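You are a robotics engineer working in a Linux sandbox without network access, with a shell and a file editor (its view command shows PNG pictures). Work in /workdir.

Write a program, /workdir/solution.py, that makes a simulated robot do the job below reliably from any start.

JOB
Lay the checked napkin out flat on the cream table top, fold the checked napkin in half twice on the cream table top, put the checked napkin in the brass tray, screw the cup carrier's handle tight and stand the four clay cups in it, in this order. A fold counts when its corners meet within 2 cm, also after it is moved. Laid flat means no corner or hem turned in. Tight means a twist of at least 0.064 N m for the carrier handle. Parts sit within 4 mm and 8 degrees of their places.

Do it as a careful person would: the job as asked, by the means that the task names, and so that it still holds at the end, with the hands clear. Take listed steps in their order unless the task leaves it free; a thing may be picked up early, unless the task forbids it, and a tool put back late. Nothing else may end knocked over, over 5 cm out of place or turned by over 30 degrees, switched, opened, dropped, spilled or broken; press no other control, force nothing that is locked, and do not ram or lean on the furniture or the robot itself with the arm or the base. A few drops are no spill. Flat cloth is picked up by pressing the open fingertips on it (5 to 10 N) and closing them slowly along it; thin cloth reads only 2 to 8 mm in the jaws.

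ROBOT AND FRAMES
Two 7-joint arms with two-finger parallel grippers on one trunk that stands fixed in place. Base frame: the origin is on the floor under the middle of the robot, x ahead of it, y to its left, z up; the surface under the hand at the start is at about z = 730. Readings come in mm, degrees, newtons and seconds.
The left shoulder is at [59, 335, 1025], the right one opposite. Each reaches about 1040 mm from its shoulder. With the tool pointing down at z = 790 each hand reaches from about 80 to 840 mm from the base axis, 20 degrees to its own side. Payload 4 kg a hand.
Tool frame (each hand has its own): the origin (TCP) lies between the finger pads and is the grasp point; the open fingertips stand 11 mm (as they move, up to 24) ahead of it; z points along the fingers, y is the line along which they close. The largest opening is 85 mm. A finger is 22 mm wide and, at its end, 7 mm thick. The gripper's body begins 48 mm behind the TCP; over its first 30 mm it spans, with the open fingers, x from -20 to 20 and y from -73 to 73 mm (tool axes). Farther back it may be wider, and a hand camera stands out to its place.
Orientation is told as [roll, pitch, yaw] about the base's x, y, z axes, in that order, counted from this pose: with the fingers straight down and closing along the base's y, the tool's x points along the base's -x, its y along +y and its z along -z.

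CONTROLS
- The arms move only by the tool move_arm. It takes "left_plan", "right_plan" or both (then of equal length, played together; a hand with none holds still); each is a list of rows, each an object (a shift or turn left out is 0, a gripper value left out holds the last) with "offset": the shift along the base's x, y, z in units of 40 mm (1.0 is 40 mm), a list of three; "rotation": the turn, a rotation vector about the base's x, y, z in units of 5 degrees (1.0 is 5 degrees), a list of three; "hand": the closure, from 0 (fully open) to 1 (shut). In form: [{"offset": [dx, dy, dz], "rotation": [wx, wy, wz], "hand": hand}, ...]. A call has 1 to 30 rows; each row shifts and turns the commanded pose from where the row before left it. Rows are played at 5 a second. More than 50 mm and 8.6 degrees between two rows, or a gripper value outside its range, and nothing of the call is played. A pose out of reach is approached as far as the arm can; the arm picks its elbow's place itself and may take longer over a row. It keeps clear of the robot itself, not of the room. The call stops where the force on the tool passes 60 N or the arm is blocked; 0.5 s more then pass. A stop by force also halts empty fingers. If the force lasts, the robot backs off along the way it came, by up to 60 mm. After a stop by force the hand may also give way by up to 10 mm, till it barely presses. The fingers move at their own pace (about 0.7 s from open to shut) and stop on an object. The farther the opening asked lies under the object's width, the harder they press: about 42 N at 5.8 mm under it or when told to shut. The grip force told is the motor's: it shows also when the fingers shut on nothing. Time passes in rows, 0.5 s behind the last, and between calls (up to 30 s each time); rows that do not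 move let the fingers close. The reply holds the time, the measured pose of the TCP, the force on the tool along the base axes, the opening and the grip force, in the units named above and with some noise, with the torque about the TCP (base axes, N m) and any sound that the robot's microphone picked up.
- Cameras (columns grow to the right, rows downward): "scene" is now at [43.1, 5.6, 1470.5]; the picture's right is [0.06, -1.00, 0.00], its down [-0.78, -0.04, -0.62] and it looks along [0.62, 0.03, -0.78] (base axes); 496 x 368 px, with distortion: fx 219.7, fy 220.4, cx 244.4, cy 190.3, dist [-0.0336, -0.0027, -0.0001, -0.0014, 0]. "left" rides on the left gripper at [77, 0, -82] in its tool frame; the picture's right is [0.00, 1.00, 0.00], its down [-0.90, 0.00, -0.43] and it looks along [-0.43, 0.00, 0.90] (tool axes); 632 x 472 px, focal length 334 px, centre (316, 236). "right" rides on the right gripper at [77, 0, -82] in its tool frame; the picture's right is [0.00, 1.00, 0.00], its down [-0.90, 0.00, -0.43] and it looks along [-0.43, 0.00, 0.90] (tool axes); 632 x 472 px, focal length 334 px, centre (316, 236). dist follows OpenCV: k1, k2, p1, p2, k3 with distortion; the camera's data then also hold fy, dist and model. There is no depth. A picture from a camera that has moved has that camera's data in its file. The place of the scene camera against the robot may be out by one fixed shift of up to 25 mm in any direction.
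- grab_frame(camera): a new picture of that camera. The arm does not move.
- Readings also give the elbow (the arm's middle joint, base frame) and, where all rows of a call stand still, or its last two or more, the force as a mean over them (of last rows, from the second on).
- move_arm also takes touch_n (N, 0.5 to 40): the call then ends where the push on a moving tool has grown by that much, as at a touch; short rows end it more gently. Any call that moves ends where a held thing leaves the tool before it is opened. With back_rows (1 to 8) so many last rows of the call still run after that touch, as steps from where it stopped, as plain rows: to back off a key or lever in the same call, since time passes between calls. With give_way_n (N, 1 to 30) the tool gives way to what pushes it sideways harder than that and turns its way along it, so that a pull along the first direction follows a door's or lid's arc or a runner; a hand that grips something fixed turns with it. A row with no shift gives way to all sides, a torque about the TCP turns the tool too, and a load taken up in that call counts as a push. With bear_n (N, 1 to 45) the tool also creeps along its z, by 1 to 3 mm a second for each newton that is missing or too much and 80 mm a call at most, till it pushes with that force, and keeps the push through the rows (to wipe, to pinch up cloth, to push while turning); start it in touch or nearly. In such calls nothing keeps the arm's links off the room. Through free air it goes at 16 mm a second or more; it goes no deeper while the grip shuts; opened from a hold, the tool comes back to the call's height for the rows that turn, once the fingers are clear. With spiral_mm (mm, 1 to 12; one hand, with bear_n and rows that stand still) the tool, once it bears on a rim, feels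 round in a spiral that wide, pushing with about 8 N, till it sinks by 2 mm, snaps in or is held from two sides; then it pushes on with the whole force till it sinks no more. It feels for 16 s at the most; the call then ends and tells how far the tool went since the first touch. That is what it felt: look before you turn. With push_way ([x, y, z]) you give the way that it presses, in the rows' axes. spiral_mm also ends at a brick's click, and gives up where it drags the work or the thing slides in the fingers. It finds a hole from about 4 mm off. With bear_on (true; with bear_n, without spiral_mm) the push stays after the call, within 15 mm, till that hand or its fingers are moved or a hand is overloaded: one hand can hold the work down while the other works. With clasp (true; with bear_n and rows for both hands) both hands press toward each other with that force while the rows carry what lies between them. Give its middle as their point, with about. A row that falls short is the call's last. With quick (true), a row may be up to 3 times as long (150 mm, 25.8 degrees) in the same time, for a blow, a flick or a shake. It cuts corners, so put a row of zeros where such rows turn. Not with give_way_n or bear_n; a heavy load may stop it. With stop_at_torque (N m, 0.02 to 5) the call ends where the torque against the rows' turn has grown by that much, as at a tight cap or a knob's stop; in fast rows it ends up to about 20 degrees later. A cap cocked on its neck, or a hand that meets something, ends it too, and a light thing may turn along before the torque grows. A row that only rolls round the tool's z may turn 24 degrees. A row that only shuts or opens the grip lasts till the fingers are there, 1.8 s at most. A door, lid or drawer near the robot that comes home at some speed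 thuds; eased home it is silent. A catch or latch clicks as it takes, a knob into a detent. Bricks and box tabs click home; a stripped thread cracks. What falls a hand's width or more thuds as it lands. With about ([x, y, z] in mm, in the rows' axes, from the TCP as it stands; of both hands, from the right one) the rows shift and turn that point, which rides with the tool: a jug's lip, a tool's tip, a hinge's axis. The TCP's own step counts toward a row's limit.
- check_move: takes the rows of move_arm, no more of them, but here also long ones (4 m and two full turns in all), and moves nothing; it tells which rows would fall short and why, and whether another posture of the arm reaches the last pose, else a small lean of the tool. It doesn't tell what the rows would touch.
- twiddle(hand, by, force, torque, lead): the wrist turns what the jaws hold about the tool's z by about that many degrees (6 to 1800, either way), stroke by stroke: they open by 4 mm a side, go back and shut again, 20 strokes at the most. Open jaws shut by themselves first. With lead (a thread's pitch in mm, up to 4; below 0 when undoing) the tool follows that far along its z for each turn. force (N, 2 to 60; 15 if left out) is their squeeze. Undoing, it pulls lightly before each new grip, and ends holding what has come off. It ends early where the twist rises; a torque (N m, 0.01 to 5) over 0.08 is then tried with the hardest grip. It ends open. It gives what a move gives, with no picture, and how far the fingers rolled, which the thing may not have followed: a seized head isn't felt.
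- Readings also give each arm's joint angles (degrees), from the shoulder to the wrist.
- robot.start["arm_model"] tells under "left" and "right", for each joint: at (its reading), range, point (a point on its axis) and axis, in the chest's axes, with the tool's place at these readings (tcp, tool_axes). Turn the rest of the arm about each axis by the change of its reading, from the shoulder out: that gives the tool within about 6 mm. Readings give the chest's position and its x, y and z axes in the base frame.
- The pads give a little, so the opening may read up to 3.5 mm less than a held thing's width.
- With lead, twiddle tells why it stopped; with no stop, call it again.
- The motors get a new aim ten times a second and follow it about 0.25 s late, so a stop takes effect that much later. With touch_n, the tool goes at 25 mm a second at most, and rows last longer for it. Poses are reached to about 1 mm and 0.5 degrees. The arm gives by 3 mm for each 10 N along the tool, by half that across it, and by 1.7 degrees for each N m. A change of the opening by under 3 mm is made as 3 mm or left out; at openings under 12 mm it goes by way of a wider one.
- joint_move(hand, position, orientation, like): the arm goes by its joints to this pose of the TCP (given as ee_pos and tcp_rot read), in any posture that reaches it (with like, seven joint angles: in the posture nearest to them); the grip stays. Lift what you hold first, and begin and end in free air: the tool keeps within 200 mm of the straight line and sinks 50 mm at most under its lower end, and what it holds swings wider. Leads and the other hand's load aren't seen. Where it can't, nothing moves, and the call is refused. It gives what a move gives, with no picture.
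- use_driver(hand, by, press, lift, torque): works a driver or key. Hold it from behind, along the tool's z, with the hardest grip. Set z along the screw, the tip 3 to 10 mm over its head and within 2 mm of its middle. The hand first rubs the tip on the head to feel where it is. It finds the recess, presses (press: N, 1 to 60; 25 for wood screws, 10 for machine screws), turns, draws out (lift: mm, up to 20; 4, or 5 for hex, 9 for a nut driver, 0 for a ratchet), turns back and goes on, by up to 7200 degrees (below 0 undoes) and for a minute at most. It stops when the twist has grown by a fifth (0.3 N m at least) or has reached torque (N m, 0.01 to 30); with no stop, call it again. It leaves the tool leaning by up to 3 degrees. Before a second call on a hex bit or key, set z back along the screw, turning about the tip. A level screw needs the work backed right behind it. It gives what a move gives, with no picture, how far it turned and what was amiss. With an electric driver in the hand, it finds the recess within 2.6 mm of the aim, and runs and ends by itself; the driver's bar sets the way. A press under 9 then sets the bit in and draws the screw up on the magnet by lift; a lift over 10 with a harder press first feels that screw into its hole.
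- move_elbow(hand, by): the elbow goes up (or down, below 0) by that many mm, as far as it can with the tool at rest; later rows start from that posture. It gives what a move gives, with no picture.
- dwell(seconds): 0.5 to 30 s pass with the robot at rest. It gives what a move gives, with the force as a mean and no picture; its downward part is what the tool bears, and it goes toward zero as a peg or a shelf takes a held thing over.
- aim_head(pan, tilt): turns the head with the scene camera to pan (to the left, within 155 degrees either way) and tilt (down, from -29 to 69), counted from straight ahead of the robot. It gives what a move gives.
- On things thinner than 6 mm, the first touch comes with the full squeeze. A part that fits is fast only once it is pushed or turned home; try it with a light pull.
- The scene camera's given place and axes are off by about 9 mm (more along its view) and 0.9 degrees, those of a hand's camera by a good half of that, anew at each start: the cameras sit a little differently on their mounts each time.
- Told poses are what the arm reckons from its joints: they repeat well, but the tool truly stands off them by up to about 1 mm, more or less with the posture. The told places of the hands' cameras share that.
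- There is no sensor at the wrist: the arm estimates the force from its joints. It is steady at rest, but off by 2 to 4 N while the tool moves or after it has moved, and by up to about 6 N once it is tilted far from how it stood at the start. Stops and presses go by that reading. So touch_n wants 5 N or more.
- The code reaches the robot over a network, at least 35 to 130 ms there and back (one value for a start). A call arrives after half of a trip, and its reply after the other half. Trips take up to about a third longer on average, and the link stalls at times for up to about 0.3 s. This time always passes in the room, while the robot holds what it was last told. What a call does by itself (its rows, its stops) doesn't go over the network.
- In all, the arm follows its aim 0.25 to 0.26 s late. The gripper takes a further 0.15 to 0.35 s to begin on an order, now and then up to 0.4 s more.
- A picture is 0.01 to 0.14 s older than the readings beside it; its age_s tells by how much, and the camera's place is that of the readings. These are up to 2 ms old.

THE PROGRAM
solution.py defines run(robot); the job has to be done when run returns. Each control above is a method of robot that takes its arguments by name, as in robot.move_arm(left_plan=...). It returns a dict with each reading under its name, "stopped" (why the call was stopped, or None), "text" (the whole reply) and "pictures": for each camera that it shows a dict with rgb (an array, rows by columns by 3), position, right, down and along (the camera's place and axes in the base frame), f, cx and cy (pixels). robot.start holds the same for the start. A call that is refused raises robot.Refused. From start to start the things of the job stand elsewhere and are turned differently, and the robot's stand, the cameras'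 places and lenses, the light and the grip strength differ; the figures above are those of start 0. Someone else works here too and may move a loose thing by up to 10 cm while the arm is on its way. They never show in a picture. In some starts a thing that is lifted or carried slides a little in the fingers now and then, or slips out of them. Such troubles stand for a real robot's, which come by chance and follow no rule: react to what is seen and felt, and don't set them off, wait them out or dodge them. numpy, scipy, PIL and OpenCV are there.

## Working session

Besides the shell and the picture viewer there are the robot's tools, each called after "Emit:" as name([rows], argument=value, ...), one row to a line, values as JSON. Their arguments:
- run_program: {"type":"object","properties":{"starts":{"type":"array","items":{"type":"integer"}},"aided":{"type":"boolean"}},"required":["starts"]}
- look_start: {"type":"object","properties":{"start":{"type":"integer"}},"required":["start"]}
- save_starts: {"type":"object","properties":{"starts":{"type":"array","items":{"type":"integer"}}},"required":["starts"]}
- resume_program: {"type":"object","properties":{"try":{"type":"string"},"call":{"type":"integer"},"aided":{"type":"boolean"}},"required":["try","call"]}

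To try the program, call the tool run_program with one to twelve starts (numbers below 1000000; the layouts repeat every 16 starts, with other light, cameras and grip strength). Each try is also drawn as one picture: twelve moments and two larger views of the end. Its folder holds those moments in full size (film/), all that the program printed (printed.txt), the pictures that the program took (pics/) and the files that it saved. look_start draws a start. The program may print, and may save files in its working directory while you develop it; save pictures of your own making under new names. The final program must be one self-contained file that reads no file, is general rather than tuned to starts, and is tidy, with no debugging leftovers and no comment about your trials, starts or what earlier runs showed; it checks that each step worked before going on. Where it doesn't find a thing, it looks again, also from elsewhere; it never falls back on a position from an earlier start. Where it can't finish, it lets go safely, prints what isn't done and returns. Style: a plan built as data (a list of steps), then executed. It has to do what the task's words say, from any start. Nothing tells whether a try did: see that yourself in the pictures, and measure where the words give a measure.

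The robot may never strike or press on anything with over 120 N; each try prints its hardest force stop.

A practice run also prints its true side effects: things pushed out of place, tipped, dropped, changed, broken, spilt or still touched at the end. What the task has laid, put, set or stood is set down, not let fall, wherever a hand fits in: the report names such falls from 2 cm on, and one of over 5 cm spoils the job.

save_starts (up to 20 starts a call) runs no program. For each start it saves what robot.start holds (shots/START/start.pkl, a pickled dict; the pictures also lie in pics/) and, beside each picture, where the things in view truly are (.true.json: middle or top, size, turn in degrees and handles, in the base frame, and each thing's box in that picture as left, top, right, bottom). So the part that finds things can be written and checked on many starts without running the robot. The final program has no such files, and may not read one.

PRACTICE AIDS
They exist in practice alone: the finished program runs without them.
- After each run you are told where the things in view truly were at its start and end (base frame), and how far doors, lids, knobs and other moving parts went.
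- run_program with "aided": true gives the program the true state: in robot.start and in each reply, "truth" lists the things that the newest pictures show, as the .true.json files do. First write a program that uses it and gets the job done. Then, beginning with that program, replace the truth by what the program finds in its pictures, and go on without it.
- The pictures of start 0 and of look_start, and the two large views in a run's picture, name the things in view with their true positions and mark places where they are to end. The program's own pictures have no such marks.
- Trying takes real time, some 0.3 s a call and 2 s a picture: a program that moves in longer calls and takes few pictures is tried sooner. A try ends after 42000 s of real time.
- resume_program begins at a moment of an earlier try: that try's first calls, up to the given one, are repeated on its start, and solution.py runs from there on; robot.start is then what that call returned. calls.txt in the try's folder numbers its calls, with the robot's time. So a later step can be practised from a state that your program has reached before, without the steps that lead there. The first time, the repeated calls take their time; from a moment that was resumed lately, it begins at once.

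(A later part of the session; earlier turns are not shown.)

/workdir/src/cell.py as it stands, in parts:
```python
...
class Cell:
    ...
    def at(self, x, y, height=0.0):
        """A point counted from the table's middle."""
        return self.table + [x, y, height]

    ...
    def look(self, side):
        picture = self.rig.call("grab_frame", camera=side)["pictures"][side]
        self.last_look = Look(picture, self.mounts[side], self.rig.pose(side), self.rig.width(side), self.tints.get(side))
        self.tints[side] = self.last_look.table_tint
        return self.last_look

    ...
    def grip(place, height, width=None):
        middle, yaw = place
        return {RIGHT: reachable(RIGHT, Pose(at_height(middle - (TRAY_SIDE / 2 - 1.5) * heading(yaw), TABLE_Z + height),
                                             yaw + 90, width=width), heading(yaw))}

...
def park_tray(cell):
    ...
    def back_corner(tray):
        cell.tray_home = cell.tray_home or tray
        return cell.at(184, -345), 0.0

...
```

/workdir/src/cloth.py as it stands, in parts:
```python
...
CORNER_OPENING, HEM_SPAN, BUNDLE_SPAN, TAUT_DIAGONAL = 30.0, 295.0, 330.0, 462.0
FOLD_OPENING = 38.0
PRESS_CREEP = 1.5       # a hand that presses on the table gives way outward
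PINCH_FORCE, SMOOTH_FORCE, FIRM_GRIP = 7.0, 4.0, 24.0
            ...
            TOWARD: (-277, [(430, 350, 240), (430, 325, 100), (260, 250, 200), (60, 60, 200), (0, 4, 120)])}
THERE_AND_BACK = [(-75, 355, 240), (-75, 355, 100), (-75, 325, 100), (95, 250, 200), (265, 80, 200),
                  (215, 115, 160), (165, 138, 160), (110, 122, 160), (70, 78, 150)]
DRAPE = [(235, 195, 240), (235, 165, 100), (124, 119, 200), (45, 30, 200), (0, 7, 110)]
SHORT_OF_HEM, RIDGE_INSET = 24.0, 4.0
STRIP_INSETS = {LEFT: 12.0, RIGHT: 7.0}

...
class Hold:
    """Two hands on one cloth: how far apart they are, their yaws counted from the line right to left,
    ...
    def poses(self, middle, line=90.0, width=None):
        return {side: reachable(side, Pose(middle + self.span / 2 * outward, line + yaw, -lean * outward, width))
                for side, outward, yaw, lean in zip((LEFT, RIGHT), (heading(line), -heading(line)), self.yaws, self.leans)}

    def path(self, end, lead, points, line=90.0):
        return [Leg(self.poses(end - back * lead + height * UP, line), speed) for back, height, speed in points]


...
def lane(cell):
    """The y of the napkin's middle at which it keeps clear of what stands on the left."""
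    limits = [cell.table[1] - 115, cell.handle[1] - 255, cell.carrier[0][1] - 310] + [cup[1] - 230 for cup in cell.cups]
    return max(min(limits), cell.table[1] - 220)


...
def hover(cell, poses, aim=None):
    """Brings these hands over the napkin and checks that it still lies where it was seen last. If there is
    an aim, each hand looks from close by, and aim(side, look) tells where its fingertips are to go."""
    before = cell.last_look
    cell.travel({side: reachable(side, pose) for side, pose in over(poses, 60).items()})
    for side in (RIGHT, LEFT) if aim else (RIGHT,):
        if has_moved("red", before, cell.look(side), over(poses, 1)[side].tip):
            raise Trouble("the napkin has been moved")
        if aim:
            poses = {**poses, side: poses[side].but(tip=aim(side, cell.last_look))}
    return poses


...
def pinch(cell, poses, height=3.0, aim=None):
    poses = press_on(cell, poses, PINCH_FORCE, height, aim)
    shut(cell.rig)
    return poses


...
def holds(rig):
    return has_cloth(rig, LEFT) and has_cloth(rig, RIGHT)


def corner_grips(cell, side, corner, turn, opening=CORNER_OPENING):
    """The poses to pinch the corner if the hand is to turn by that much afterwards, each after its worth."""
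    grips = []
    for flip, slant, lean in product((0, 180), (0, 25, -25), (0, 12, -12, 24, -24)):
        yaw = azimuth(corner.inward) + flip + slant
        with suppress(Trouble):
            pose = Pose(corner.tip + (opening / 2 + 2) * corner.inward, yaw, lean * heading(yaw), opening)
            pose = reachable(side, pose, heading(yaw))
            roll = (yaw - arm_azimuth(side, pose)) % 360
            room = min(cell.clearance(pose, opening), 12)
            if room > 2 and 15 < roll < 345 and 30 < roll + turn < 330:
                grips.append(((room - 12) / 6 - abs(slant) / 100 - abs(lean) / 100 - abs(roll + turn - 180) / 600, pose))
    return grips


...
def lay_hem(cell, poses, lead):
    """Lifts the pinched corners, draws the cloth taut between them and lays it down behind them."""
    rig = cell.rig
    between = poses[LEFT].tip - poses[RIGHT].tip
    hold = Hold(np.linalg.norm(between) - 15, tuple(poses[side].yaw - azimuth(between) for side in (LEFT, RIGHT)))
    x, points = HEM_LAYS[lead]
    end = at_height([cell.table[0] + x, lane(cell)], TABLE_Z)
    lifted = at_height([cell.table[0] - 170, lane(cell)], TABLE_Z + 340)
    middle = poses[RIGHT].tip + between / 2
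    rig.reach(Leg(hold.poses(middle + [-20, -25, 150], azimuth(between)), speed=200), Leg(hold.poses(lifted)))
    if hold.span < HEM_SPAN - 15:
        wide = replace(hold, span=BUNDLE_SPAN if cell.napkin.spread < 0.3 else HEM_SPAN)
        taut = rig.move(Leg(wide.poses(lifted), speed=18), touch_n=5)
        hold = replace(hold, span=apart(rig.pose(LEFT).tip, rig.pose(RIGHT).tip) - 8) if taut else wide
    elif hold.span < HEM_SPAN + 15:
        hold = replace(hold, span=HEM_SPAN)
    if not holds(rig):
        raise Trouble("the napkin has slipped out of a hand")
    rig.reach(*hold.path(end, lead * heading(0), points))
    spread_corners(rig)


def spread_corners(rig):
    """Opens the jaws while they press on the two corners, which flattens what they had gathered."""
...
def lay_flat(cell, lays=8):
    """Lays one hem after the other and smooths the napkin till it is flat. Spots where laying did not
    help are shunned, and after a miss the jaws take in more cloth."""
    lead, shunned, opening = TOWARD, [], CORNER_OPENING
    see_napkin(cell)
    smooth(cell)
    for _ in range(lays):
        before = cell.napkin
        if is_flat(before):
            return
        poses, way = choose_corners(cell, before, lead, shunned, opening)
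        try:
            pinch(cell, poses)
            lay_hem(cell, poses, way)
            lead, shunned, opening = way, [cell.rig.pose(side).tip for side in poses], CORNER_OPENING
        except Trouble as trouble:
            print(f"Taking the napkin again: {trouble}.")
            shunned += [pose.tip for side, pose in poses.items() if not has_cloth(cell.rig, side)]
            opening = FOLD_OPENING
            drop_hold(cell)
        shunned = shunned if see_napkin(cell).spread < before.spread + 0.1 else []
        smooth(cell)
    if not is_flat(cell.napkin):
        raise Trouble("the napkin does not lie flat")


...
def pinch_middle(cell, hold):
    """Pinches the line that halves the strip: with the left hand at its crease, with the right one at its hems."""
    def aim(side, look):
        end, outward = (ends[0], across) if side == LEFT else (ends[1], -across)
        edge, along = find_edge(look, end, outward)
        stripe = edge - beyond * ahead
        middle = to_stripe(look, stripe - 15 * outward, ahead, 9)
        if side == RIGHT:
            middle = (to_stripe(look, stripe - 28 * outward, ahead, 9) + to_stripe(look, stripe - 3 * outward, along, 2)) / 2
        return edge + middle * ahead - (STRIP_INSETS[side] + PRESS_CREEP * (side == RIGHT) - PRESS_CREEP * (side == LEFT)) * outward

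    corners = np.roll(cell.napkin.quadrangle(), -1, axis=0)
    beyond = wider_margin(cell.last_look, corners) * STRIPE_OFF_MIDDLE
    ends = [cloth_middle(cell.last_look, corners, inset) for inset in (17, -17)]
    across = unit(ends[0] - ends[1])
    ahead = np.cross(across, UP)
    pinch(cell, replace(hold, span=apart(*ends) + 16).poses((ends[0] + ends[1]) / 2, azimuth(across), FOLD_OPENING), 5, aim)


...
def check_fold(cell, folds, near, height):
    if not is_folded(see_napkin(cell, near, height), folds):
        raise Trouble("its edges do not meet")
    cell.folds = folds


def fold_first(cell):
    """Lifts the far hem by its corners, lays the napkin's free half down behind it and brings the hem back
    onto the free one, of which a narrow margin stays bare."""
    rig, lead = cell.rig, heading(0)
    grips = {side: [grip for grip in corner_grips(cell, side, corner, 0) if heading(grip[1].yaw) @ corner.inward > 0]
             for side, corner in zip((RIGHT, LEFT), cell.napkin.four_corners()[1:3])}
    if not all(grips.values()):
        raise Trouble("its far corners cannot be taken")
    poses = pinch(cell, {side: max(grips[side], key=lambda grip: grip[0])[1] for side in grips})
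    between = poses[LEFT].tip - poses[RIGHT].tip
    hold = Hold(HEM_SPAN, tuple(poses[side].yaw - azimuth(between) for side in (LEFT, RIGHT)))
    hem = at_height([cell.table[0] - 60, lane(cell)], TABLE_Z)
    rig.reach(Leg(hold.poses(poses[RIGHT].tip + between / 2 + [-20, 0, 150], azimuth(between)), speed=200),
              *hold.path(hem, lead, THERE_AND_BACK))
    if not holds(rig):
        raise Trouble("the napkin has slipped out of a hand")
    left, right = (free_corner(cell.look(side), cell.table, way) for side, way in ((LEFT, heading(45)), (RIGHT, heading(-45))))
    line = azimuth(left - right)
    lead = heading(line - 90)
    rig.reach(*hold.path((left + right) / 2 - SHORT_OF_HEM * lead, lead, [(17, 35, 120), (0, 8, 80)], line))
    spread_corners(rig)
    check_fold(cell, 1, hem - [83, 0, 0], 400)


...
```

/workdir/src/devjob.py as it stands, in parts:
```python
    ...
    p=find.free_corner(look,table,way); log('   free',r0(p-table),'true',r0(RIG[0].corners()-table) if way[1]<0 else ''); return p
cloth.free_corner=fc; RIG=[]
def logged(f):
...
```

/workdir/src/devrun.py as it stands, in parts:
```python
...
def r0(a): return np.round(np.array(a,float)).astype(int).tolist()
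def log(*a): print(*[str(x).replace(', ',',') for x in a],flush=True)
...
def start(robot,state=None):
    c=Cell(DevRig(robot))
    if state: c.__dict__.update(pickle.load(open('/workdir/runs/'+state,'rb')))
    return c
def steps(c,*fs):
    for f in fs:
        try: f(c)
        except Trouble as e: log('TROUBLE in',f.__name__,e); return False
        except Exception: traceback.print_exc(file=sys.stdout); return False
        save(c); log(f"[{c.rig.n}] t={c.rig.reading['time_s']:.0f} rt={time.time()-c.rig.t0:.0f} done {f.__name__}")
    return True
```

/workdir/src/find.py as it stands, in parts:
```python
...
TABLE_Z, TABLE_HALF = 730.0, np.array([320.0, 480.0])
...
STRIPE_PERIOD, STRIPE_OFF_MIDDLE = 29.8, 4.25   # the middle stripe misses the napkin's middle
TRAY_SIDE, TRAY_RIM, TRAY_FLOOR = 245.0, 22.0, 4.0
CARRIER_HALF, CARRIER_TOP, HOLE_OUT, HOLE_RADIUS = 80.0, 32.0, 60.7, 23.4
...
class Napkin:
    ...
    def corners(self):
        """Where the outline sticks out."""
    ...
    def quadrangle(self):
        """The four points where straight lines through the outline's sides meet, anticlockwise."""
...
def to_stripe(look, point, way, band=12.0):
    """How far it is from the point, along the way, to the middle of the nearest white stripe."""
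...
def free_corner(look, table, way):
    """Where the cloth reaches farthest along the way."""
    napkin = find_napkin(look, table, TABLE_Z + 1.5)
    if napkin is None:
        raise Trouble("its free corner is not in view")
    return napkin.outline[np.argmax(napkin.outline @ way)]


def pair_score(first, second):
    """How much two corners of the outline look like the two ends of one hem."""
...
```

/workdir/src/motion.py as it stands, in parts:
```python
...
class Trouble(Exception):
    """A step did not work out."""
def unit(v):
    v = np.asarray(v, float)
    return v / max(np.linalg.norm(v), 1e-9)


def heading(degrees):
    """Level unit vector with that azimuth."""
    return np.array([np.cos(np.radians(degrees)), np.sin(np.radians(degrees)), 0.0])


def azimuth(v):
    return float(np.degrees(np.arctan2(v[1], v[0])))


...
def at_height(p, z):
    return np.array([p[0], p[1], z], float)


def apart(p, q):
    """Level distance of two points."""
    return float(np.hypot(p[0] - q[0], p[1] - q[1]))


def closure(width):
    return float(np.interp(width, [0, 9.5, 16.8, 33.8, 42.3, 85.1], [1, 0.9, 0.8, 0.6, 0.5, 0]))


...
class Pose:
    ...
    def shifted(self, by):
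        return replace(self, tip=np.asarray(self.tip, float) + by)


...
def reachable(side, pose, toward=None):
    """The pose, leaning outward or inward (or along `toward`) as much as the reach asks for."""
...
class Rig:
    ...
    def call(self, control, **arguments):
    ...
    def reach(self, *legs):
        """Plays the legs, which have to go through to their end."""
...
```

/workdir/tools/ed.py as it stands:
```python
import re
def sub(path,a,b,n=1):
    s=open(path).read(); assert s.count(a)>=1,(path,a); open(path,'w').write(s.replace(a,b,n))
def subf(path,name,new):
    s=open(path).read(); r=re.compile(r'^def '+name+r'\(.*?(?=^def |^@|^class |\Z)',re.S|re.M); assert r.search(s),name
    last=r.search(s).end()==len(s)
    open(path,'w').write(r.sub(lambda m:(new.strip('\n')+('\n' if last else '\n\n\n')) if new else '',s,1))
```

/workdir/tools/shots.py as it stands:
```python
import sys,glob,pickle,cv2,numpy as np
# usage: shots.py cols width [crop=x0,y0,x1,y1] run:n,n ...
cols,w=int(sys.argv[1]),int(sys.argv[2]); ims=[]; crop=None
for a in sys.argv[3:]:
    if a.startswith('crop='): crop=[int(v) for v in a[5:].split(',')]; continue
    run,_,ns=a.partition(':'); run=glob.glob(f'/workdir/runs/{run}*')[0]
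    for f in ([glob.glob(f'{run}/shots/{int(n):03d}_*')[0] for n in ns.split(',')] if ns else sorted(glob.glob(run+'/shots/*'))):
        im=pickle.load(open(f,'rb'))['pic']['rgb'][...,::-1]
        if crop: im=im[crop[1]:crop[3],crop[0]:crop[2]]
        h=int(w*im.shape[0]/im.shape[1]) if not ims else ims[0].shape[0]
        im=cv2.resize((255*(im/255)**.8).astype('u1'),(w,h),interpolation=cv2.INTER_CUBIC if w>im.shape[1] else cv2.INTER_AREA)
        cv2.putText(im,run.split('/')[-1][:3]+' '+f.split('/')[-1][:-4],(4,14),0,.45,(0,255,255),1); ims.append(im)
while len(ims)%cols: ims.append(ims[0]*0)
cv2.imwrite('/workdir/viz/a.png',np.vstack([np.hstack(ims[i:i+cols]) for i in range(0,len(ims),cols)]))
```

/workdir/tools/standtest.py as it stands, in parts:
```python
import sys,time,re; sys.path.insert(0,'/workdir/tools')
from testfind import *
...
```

View /workdir/viz/a.png

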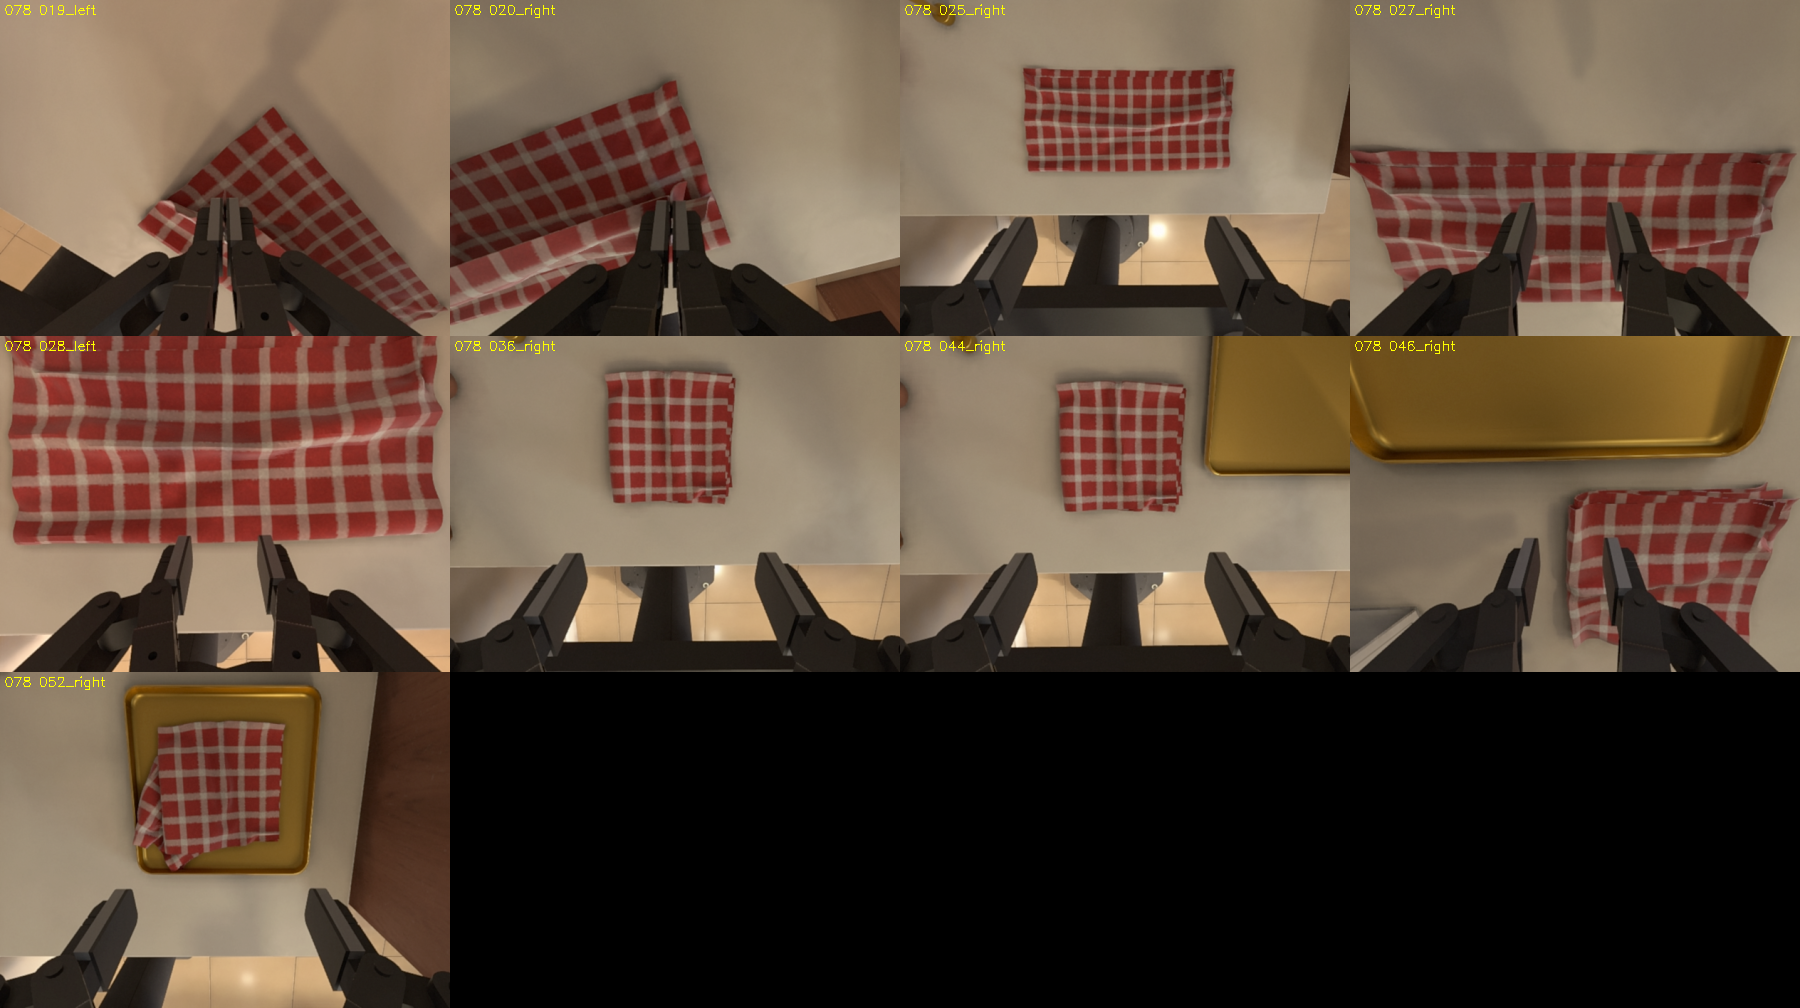

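```bash
cd /workdir
for r in 032 033 034; do echo == $r; cat runs/${r}_*/solution.py 2>/dev/null | tail -12 | cut -c1-220; done; ls runs/034_*/ | head
cat > /tmp/e.py <<'E'
import sys; sys.path.insert(0,'/workdir/tools')
from ed import *
P='/workdir/src/cloth.py'
sub(P,'''        middle = to_stripe(look, stripe - 15 * outward, ahead, 9)
        if side == RIGHT:
            middle = (to_stripe(look, stripe - 28 * outward, ahead, 9) + to_stripe(look, stripe - 3 * outward, along, 2)) / 2
        return edge + middle * ahead - (STRIP_INSETS[side] + PRESS_CREEP * (side == RIGHT) - PRESS_CREEP * (side == LEFT)) * outward
''','''        middle = to_stripe(look, stripe - 15 * outward, ahead, 9) if side == LEFT else to_stripe(look, stripe - 3.5 * outward, along, 2)
        tip = edge + middle * ahead - STRIP_INSETS[side] * outward
        return tip - PRESS_CREEP * heading(azimuth(tip - SHOULDER[side]))
''')
sub(P,"STRIP_INSETS = {LEFT: 12.0, RIGHT: 7.0}","STRIP_INSETS = {LEFT: 12.0, RIGHT: -4.0}")
sub(P,"PRESS_CREEP = 1.5","PRESS_CREEP = 2.0")
sub(P,"FOLD_OPENING = 38.0","FOLD_OPENING = 32.0")
sub(P,"opening = FOLD_OPENING\n","opening = CORNER_OPENING + 8\n")
sub(P,"(265, 80, 200),\n                  (215, 115, 160), (165, 138, 160), (110, 122, 160), (70, 78, 150)]","(265, 80, 200),\n                  (215, 98, 160), (165, 112, 160), (115, 98, 160), (72, 64, 150)]")
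sub(P,"max(grips[side], key=lambda grip: grip[0])[1] for side in grips})\n    between","max(grips[side], key=lambda grip: grip[0])[1] for side in grips})\n    between")
sub(P,"if heading(grip[1].yaw) @ corner.inward > 0]","if heading(grip[1].yaw) @ corner.inward > 0.99]")
sub(P,"azimuth(across), FOLD_OPENING), 5, aim)","azimuth(across), FOLD_OPENING), 5, aim=aim)")
C='/workdir/src/cell.py'
sub(C,"cell.at(184, -345)","cell.at(192, -345)")
E
python3 /tmp/e.py
cat > solution.py <<'E'
import sys; sys.path.insert(0,'/workdir/src')
from devjob import *
def run(robot):
    c=start(robot,'047_start1/states/040.pkl'); RIG[:]=[c.rig]
    steps(c,lay_flat,fold_first,fold_second,fetch_tray,put_in_tray); log(c.rig.grips)
E
```

```text
== 032
def run(robot):
    c=start(robot,'028_start5/states/057.pkl'); d=c.rig; v=V[(runno()-32)%len(V)]; log(v)
    _,right,left,_=find_napkin(c.look(RIGHT),c.table,734).quadrangle(); across=unit(left-right); inside=v['ins']*np.cross(UP,across)
    left,right=left-13*across+inside,right+15*across+inside
    hold=Hold(apart(left,right),(180,0)); line=azimuth(left-right); mid=(left+right)/2
    log('  before',r0(d.corners()-mid))
    do_pinch(c,{s:p.but(lean=v['lean']*np.cross(UP,across)) for s,p in hold.poses(mid,line,v['op']).items()},7,6); d.pic(RIGHT); phase(c,'pinched')
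    d.move(Leg(hold.poses(at_height(mid-[20,0,0],780),line),speed=200)); d.pic(RIGHT); d.pic(LEFT)
    end=at_height([c.table[0]-60,lane(c)+70],730); lead=heading(0); hang,drag,nudge=160,70,18
    d.reach(Leg(hold.poses(at_height(mid-[80,0,0],890),line),speed=200),*hold.path(end,lead,[(hang+drag,hang+30,240)])); phase(c,'hang')
    d.reach(*hold.path(end,lead,[(hang+drag,hang,100),(.75*hang,.72*hang,200),(45,30,200),(0,8,110)]))
    d.reach(Leg(hold.poses(end+8*UP,90,22),rows=2),Leg(hold.poses(end+8*UP),rows=2),Leg(hold.poses(end+60*UP))); phase(c,'released',RIGHT)
== 033
def run(robot):
    c=start(robot,'028_start5/states/057.pkl'); d=c.rig; v=V[(runno()-32)%len(V)]; log(v)
    _,right,left,_=find_napkin(c.look(RIGHT),c.table,734).quadrangle(); across=unit(left-right); inside=v['ins']*np.cross(UP,across)
    left,right=left-13*across+inside,right+15*across+inside
    hold=Hold(apart(left,right),(180,0)); line=azimuth(left-right); mid=(left+right)/2
    log('  before',r0(d.corners()-mid))
    do_pinch(c,{s:p.but(lean=v['lean']*np.cross(UP,across)) for s,p in hold.poses(mid,line,v['op']).items()},7,6); d.pic(RIGHT); phase(c,'pinched')
    d.move(Leg(hold.poses(at_height(mid-[20,0,0],780),line),speed=200)); d.pic(RIGHT); d.pic(LEFT)
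    end=at_height([c.table[0]-60,lane(c)+70],730); lead=heading(0); hang,drag,nudge=160,70,18
    d.reach(Leg(hold.poses(at_height(mid-[80,0,0],890),line),speed=200),*hold.path(end,lead,[(hang+drag,hang+30,240)])); phase(c,'hang')
    d.reach(*hold.path(end,lead,[(hang+drag,hang,100),(.75*hang,.72*hang,200),(45,30,200),(0,8,110)]))
    d.reach(Leg(hold.poses(end+8*UP,90,22),rows=2),Leg(hold.poses(end+8*UP),rows=2),Leg(hold.poses(end+60*UP))); phase(c,'released',RIGHT)
== 034
def run(robot):
    c=start(robot,'028_start5/states/057.pkl'); d=c.rig; v=V[(runno()-32)%len(V)]; log(v)
    _,right,left,_=find_napkin(c.look(RIGHT),c.table,734).quadrangle(); across=unit(left-right); inside=v['ins']*np.cross(UP,across)
    left,right=left-13*across+inside,right+15*across+inside
    hold=Hold(apart(left,right),(180,0)); line=azimuth(left-right); mid=(left+right)/2
    log('  before',r0(d.corners()-mid))
    do_pinch(c,{s:p.but(lean=v['lean']*np.cross(UP,across)) for s,p in hold.poses(mid,line,v['op']).items()},7,6); d.pic(RIGHT); phase(c,'pinched')
    d.move(Leg(hold.poses(at_height(mid-[20,0,0],780),line),speed=200)); d.pic(RIGHT); d.pic(LEFT)
    end=at_height([c.table[0]-60,lane(c)+70],730); lead=heading(0); hang,drag,nudge=160,70,18
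    d.reach(Leg(hold.poses(at_height(mid-[80,0,0],890),line),speed=200),*hold.path(end,lead,[(hang+drag,hang+30,240)])); phase(c,'hang')
    d.reach(*hold.path(end,lead,[(hang+drag,hang,100),(.75*hang,.72*hang,200),(45,30,200),(0,8,110)]))
    d.reach(Leg(hold.poses(end+8*UP,90,22),rows=2),Leg(hold.poses(end+8*UP),rows=2),Leg(hold.poses(end+60*UP))); phase(c,'released',RIGHT)
calls.txt
film
film.png
pics
printed.txt
shots
solution.py
```

Emit:
resume_program(try="047_start1", call=40, aided=true)

```text
start 1: the program ran to its end; ended at 124 s after 16 calls; force stops 0; side effects: tea napkin is still touched; picture: runs/079_start1/film.png
truly, at the start (base frame, mm): checked napkin middle [676.0, -50.0, 746.0], its own corners [[720.0, 58.0, 738.0], [650.0, -24.0, 730.0], [648.0, -169.0, 757.0], [760.0, -65.0, 732.0]], 19% lying open; cream table top top [670.0, 10.0, 730.0], turned -90.0 degrees; tea tray top [555.0, -289.0, 734.0], turned -81.0 degrees; cup carrier middle [465.0, 384.0, 753.0], turned 96.0 degrees; clay tea cup middle [615.0, 265.0, 762.0], turned -154.0 degrees; clay tea cup middle [611.0, 405.0, 762.0], turned 141.0 degrees; clay tea cup middle [710.0, 442.0, 762.0], turned -91.0 degrees; clay tea cup middle [715.0, 275.0, 762.0], turned -89.0 degrees; carrier handle middle [674.0, 161.0, 793.0], turned -57.0 degrees; brass tray middle [555.0, -289.0, 741.0], turned -81.0 degrees
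truly, at the end (base frame, mm): checked napkin middle [547.0, -106.0, 733.0], its own corners [[702.0, 65.0, 743.0], [377.0, 53.0, 733.0], [390.0, -281.0, 732.0], [719.0, -257.0, 733.0]], 93% lying open; cream table top top [670.0, 10.0, 730.0], turned -90.0 degrees; cup carrier middle [465.0, 384.0, 753.0], turned 96.0 degrees; clay tea cup middle [615.0, 265.0, 762.0], turned -154.0 degrees; clay tea cup middle [611.0, 405.0, 762.0], turned 141.0 degrees; clay tea cup middle [710.0, 442.0, 762.0], turned -91.0 degrees; clay tea cup middle [715.0, 275.0, 762.0], turned -89.0 degrees; carrier handle middle [674.0, 161.0, 793.0], turned -57.0 degrees; brass tray middle [854.0, -335.0, 741.0], turned -90.0 degrees; carrier leaflet middle [863.0, 215.0, 863.0], turned -88.0 degrees
[2] nap 0.94 s[324,328,322,320] b[0,6,2,1] tips 465/445 | 0.95 diag 473/455 [[33,60,6],[-298,41,2],[-292,-283,2],[33,-271,3]]
[10] nap 0.97 s[329,331,327,327] b[1,4,1,0] tips 463/461 | 0.98 diag 473/471 [[34,58,4],[-301,47,3],[-290,-286,2],[41,-277,3]]
[10] t=110 rt=56 done lay_flat
   pinch r[26,-263] y137 l12  l[19,42] y227 l0  22.1:2.4,5,6/1.3,4,8 24.3:1.9,34,0/0.0,27,0
TROUBLE in fold_first the napkin is not in both hands
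[]
```

```bash
cd /workdir; cat > /tmp/e.py <<'E'
import sys; sys.path.insert(0,'/workdir/tools')
from ed import *
P='/workdir/src/cloth.py'
sub(P,'''            pose = reachable(side, pose, heading(yaw))
            roll''','''            pose = reachable(side, pose, heading(yaw))
            pose = pose.shifted(np.clip(0.7 * (pose.lean @ corner.inward), 0, 9) * corner.inward)
            roll''')
sub(P,"max(grips[side], key=lambda grip: grip[0])[1] for side in grips})\n    between","min(grips[side], key=lambda pose: np.linalg.norm(pose.lean)) for side in grips})\n    between")
sub(P,"[grip for grip in corner_grips(cell, side, corner, 0) if heading(grip[1].yaw) @ corner.inward > 0.99]","[pose for _, pose in corner_grips(cell, side, corner, 0) if heading(pose.yaw) @ corner.inward > 0.99]")
E
python3 /tmp/e.py
```

```text
(no output)
```

Emit:
resume_program(try="047_start1", call=40, aided=true)

```text
start 1: the program ran to its end; ended at 124 s after 16 calls; force stops 0; side effects: tea napkin is still touched; picture: runs/080_start1/film.png
truly, at the start (base frame, mm): checked napkin middle [676.0, -50.0, 746.0], its own corners [[720.0, 58.0, 738.0], [650.0, -24.0, 730.0], [648.0, -169.0, 757.0], [760.0, -65.0, 732.0]], 19% lying open; cream table top top [670.0, 10.0, 730.0], turned -90.0 degrees; tea tray top [555.0, -289.0, 734.0], turned -81.0 degrees; cup carrier middle [465.0, 384.0, 753.0], turned 96.0 degrees; clay tea cup middle [615.0, 265.0, 762.0], turned -154.0 degrees; clay tea cup middle [611.0, 405.0, 762.0], turned 141.0 degrees; clay tea cup middle [710.0, 442.0, 762.0], turned -91.0 degrees; clay tea cup middle [715.0, 275.0, 762.0], turned -89.0 degrees; carrier handle middle [674.0, 161.0, 793.0], turned -57.0 degrees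; brass tray middle [555.0, -289.0, 741.0], turned -81.0 degrees
truly, at the end (base frame, mm): checked napkin middle [549.0, -106.0, 732.0], its own corners [[703.0, 65.0, 742.0], [378.0, 53.0, 733.0], [393.0, -282.0, 732.0], [721.0, -263.0, 732.0]], 94% lying open; cream table top top [670.0, 10.0, 730.0], turned -90.0 degrees; cup carrier middle [465.0, 384.0, 753.0], turned 96.0 degrees; clay tea cup middle [615.0, 265.0, 762.0], turned -154.0 degrees; clay tea cup middle [611.0, 405.0, 762.0], turned 141.0 degrees; clay tea cup middle [710.0, 442.0, 762.0], turned -91.0 degrees; clay tea cup middle [715.0, 275.0, 762.0], turned -89.0 degrees; carrier handle middle [674.0, 161.0, 793.0], turned -57.0 degrees; brass tray middle [854.0, -335.0, 741.0], turned -90.0 degrees; carrier leaflet middle [863.0, 215.0, 863.0], turned -88.0 degrees
[2] nap 0.94 s[324,328,322,320] b[0,6,2,1] tips 464/445 | 0.95 diag 473/455 [[33,60,6],[-298,41,2],[-292,-283,2],[33,-271,3]]
[10] nap 0.97 s[329,332,327,328] b[2,4,1,0] tips 462/462 | 0.98 diag 473/471 [[33,60,4],[-302,48,3],[-290,-285,2],[41,-275,3]]
[10] t=110 rt=61 done lay_flat
   pinch r[27,-261] y137 l0  l[19,42] y228 l0  21.9:1.9,6,5/1.3,1,9 23.9:1.9,34,-0/0.0,28,1
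TROUBLE in fold_first the napkin is not in both hands
[]
```

```bash
cd /workdir
cat > /tmp/e.py <<'E'
import sys; sys.path.insert(0,'/workdir/tools')
from ed import *
P='/workdir/src/cloth.py'
subf(P,'spread_corners','''
def spread_corners(rig, by):
    """Opens the jaws while they press on the hem's ends and move apart, which flattens what they had gathered."""
    outward = unit(rig.pose(LEFT).tip - rig.pose(RIGHT).tip) * [1, 1, 0]
    rig.call("move_arm", bear_n=SMOOTH_FORCE, **{
        f"{side}_plan": [{}, {}, {"offset": (sign * by * outward / 40).tolist(), "hand": closure(CORNER_OPENING)}, {}, {}]
        for side, sign in ((LEFT, 1), (RIGHT, -1))})
    rig.reach(Leg({side: rig.pose(side).shifted(50 * UP) for side in (LEFT, RIGHT)}))
''')
sub(P,"    spread_corners(rig)\n\n\ndef spread","    spread_corners(rig, 7)\n\n\ndef spread")
subf(P,'fold_first','''
def fold_first(cell):
    """Lifts the far hem by its ends, lays the napkin's free half down behind it and brings the hem back
    onto the free one, of which a narrow margin stays bare."""
    rig = cell.rig
    _, right, left, _ = cell.napkin.quadrangle()
    hold, line = Hold(apart(left, right) - 2 * 24, (90, 90)), azimuth(left - right)
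    middle = (left + right) / 2 + 8 * heading(line + 90)
    pinch(cell, hold.poses(middle, line, CORNER_OPENING))
    hold = replace(hold, span=hold.span - 22)
    hem = at_height([cell.table[0] - 60, lane(cell)], TABLE_Z)
    rig.reach(Leg(hold.poses(middle + [-5, 0, 25], line), speed=100), Leg(hold.poses(middle + [-20, 0, 150], line), speed=200),
              *hold.path(hem, heading(0), THERE_AND_BACK))
    if not holds(rig):
        raise Trouble("the napkin has slipped out of a hand")
    left, right = (free_corner(cell.look(side), cell.table, way) for side, way in ((LEFT, heading(45)), (RIGHT, heading(-45))))
    line = azimuth(left - right)
    lead = heading(line - 90)
    rig.reach(*hold.path((left + right) / 2 - SHORT_OF_HEM * lead, lead, [(17, 35, 120), (0, 8, 80)], line))
    spread_corners(rig, 13)
    check_fold(cell, 1, hem - [83, 0, 0], 400)
''')
sub(P,"SHORT_OF_HEM, RIDGE_INSET = 24.0","SHORT_OF_HEM, RIDGE_INSET = 18.0")
E
python3 /tmp/e.py
```

```text
(no output)
```

Emit:
resume_program(try="047_start1", call=40, aided=true)

```text
start 1: the program ran to its end; ended at 204 s after 52 calls; force stops 0; side effects: none; picture: runs/081_start1/film.png
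truly, at the start (base frame, mm): checked napkin middle [676.0, -50.0, 746.0], its own corners [[720.0, 58.0, 738.0], [650.0, -24.0, 730.0], [648.0, -169.0, 757.0], [760.0, -65.0, 732.0]], 19% lying open; cream table top top [670.0, 10.0, 730.0], turned -90.0 degrees; tea tray top [555.0, -289.0, 734.0], turned -81.0 degrees; cup carrier middle [465.0, 384.0, 753.0], turned 96.0 degrees; clay tea cup middle [615.0, 265.0, 762.0], turned -154.0 degrees; clay tea cup middle [611.0, 405.0, 762.0], turned 141.0 degrees; clay tea cup middle [710.0, 442.0, 762.0], turned -91.0 degrees; clay tea cup middle [715.0, 275.0, 762.0], turned -89.0 degrees; carrier handle middle [674.0, 161.0, 793.0], turned -57.0 degrees; brass tray middle [555.0, -289.0, 741.0], turned -81.0 degrees
truly, at the end (base frame, mm): checked napkin middle [631.0, -276.0, 738.0], its own corners [[565.0, -355.0, 742.0], [555.0, -365.0, 741.0], [557.0, -370.0, 747.0], [573.0, -358.0, 747.0]], 25% lying open; cream table top top [670.0, 10.0, 730.0], turned -90.0 degrees; tea tray top [629.0, -268.0, 734.0], turned -90.0 degrees; cup carrier middle [465.0, 384.0, 753.0], turned 96.0 degrees; clay tea cup middle [615.0, 265.0, 762.0], turned -154.0 degrees; clay tea cup middle [611.0, 405.0, 762.0], turned 141.0 degrees; clay tea cup middle [710.0, 442.0, 762.0], turned -91.0 degrees; clay tea cup middle [715.0, 275.0, 762.0], turned -89.0 degrees; carrier handle middle [674.0, 161.0, 793.0], turned -57.0 degrees; brass tray middle [629.0, -268.0, 741.0], turned -90.0 degrees; carrier leaflet middle [863.0, 215.0, 863.0], turned -88.0 degrees; microwave door middle [628.0, -704.0, 1051.0], turned to 0.0 degrees (shut 0.0, open 100.0)
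truly, parts that move: microwave door turns from 0 (shut) to 100 (open) degrees: 0 at the start, 0 to 0 on the way, 0 at the end; microwave turntable turns from 0 (shut) to 90 (open) degrees: 0 at the start, 0 to 0 on the way, 0 at the end
[2] nap 0.94 s[324,328,322,320] b[0,6,2,1] tips 465/445 | 0.95 diag 473/455 [[33,60,6],[-298,41,2],[-292,-283,2],[33,-271,3]]
[10] nap 0.97 s[329,331,327,326] b[1,4,1,1] tips 463/461 | 0.98 diag 473/470 [[34,60,4],[-301,47,3],[-290,-285,2],[41,-276,3]]
[10] t=110 rt=51 done lay_flat
   pinch l[23,32] y182 l0  r[33,-251] y182 l0  21.8:2.9,7,5/2.9,8,7 24.0:1.6,34,1/1.6,34,0
   free [-74,46,0] true 
   free [-75,-281,0] true [[-122,23,39],[-71,49,3],[-73,-282,4],[-126,-252,40]]
[25] nap 0.49 s[164,327,167,338] b[2,1,1,4] | top-bot left[1,0][-14,-17,-2] right[2,3][-16,32,-3] len 334/285
[25] t=139 rt=366 done fold_first
   band2 -1.4
   band9 -0.1
   aim l[3.0,1.4] at[2.1,-1.6,6.1] r[12.4,-2.2] at[0.8,0.2,1.3]
   pinch l[-231,-116] y180 l20  r[-83,-116] y180 l0  51.7:2.9,7,6/1.6,34,6 53.5:1.9,34,2/1.6,34,6
[36] nap 0.25 s[160,165,173,176] b[4,1,5,3] | GAP 26 [[1,-3,-10,1],[0,16,-1,4],[2,-10,-4,4],[3,-4,15,8]]
[36] t=167 rt=760 done fold_second
[42] t=180 rt=806 done fetch_tray
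[44] nap 0.25 s[158,166,172,174] b[4,0,5,2] | GAP 26 [[1,-3,-10,1],[0,16,-1,4],[2,-10,-4,4],[3,-4,15,8]]
[52] nap 0.25 s[159,165,170,168] b[1,4,5,4] | GAP 20 [[1,-8,-3,11],[0,2,7,12],[2,-6,-8,17],[3,10,4,17]]
[52] t=204 rt=1104 done put_in_tray
['92.4:1.6,34,3/2.9,34,1']
```

```bash
cd /workdir; python3 tools/shots.py 3 600 crop=100,40,532,362 081_start1:19,20,25,27,36,46,52 2>&1 | tail -3
```

```text
(no output)
```

View /workdir/viz/a.png

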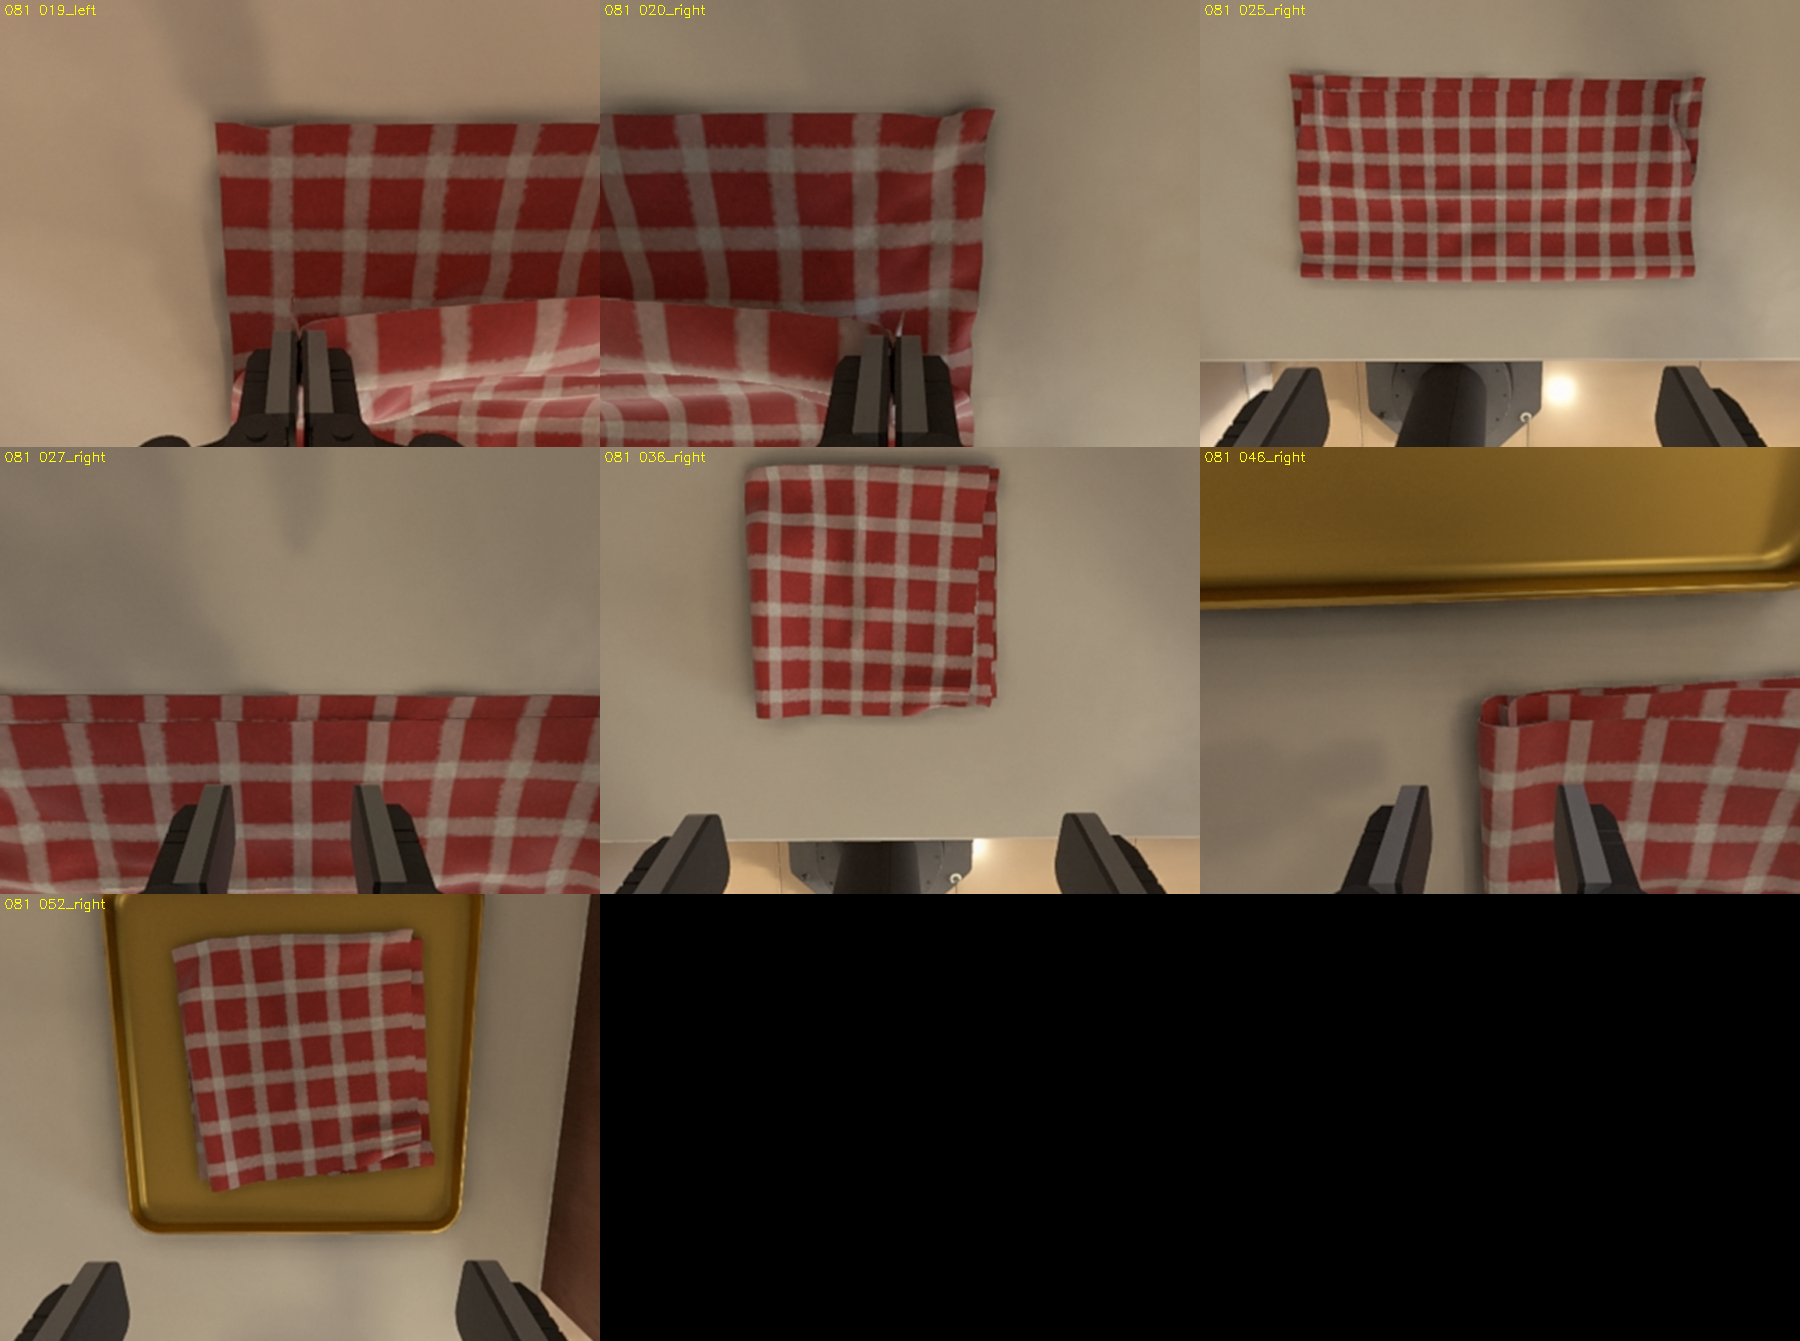

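```bash
cd /workdir
cat > /tmp/e.py <<'E'
import sys; sys.path.insert(0,'/workdir/tools')
from ed import *
P='/workdir/src/cloth.py'
sub(P,'''        tip = edge + middle * ahead - STRIP_INSETS[side] * outward
        return tip - PRESS_CREEP * heading(azimuth(tip - SHOULDER[side]))
''','''        return edge + middle * ahead - STRIP_INSETS[side] * outward
''')
sub(P,'''            poses = {**poses, side: poses[side].but(tip=aim(side, cell.last_look))}
''','''            tip = aim(side, cell.last_look)
            poses = {**poses, side: poses[side].but(tip=tip - PRESS_CREEP * heading(azimuth(tip - SHOULDER[side])))}
''')
sub(P,"PRESS_CREEP = 2.0","PRESS_CREEP = 1.7")
subf(P,'fold_first','''
def fold_first(cell):
    """Lifts the far hem by its ends, lays the napkin's free half down behind it and brings the hem back
    onto the free one, of which a narrow margin stays bare."""
    def aim(side, look):
        sign = 1 if side == LEFT else -1
        return free_corner(look, cell.table, heading(line - 90 + sign * 45)) - sign * END_INSET * heading(line) + HEM_INSET * heading(line + 90)

    rig = cell.rig
    _, right, left, _ = cell.napkin.quadrangle()
    hold, line = Hold(apart(left, right) - 2 * END_INSET, (90, 90)), azimuth(left - right)
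    pinch(cell, hold.poses((left + right) / 2 + HEM_INSET * heading(line + 90), line, HEM_OPENING), aim=aim)
    left, right = rig.pose(LEFT).tip, rig.pose(RIGHT).tip
    hold, hem = replace(hold, span=apart(left, right) - HEM_OPENING + 8), at_height([cell.table[0] - 60, lane(cell)], TABLE_Z)
    rig.reach(*hold.path((left + right) / 2, heading(0), [(0, 20, 100), (20, 150, 200)], azimuth(left - right)),
              *hold.path(hem, heading(0), THERE_AND_BACK))
    if not holds(rig):
        raise Trouble("the napkin has slipped out of a hand")
    left, right = (free_corner(cell.look(side), cell.table, heading(way)) for side, way in ((LEFT, 45), (RIGHT, -45)))
    line = azimuth(left - right)
    lead = heading(line - 90)
    end = (left + right) / 2 - (HEM_INSET + MARGIN) * lead
    rig.reach(*hold.path(end, lead, [(17, 35, 120), (3, 18, 80)], line),
              *replace(hold, span=hold.span - 16).path(end, lead, [(0, 6, 60)], line))
    spread_corners(rig, 8 + HEM_OPENING / 2 - 2)
    check_fold(cell, 1, hem - [83, 0, 0], 400)
''')
sub(P,"SHORT_OF_HEM, RIDGE_INSET = 18.0, 4.0","HEM_OPENING, END_INSET, HEM_INSET, MARGIN, RIDGE_INSET = 24.0, 16.8, 9.0, 8.0, 4.0")
sub('/workdir/src/find.py',"return napkin.outline[np.argmax(napkin.outline @ way)]\n\n\ndef pair","return napkin.outline[np.argmax(napkin.outline @ way)] + CORNER_ROUNDING * way\n\n\ndef pair")
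sub('/workdir/src/find.py',"TRAY_SIDE, TRAY_RIM,","CORNER_ROUNDING = 3.3                           # the outline cuts a corner of the cloth by this much\nTRAY_SIDE, TRAY_RIM,")
sub('/workdir/src/devjob.py',"cloth.free_corner=fc;","""def sc(rig,by,f=cloth.spread_corners):
    if by>10: rig.pic(LEFT); rig.pic(RIGHT); log('   down',r0(rig.corners()-[0,0,730]),r0(rig.pose(LEFT).tip),r0(rig.pose(RIGHT).tip))
    f(rig,by)
cloth.spread_corners=sc
cloth.free_corner=fc;""")
E
python3 /tmp/e.py; cat > solution.py <<'E'
import sys; sys.path.insert(0,'/workdir/src')
from devjob import *
def run(robot):
    c=start(robot,'047_start1/states/040.pkl'); RIG[:]=[c.rig]
    if steps(c,lay_flat,fold_first):
        k=c.rig.corners()
        if max(np.linalg.norm(k[0]-k[1]),np.linalg.norm(k[2]-k[3]))<17: steps(c,fold_second,fetch_tray,put_in_tray); log(c.rig.grips)
E
```

```text
(no output)
```

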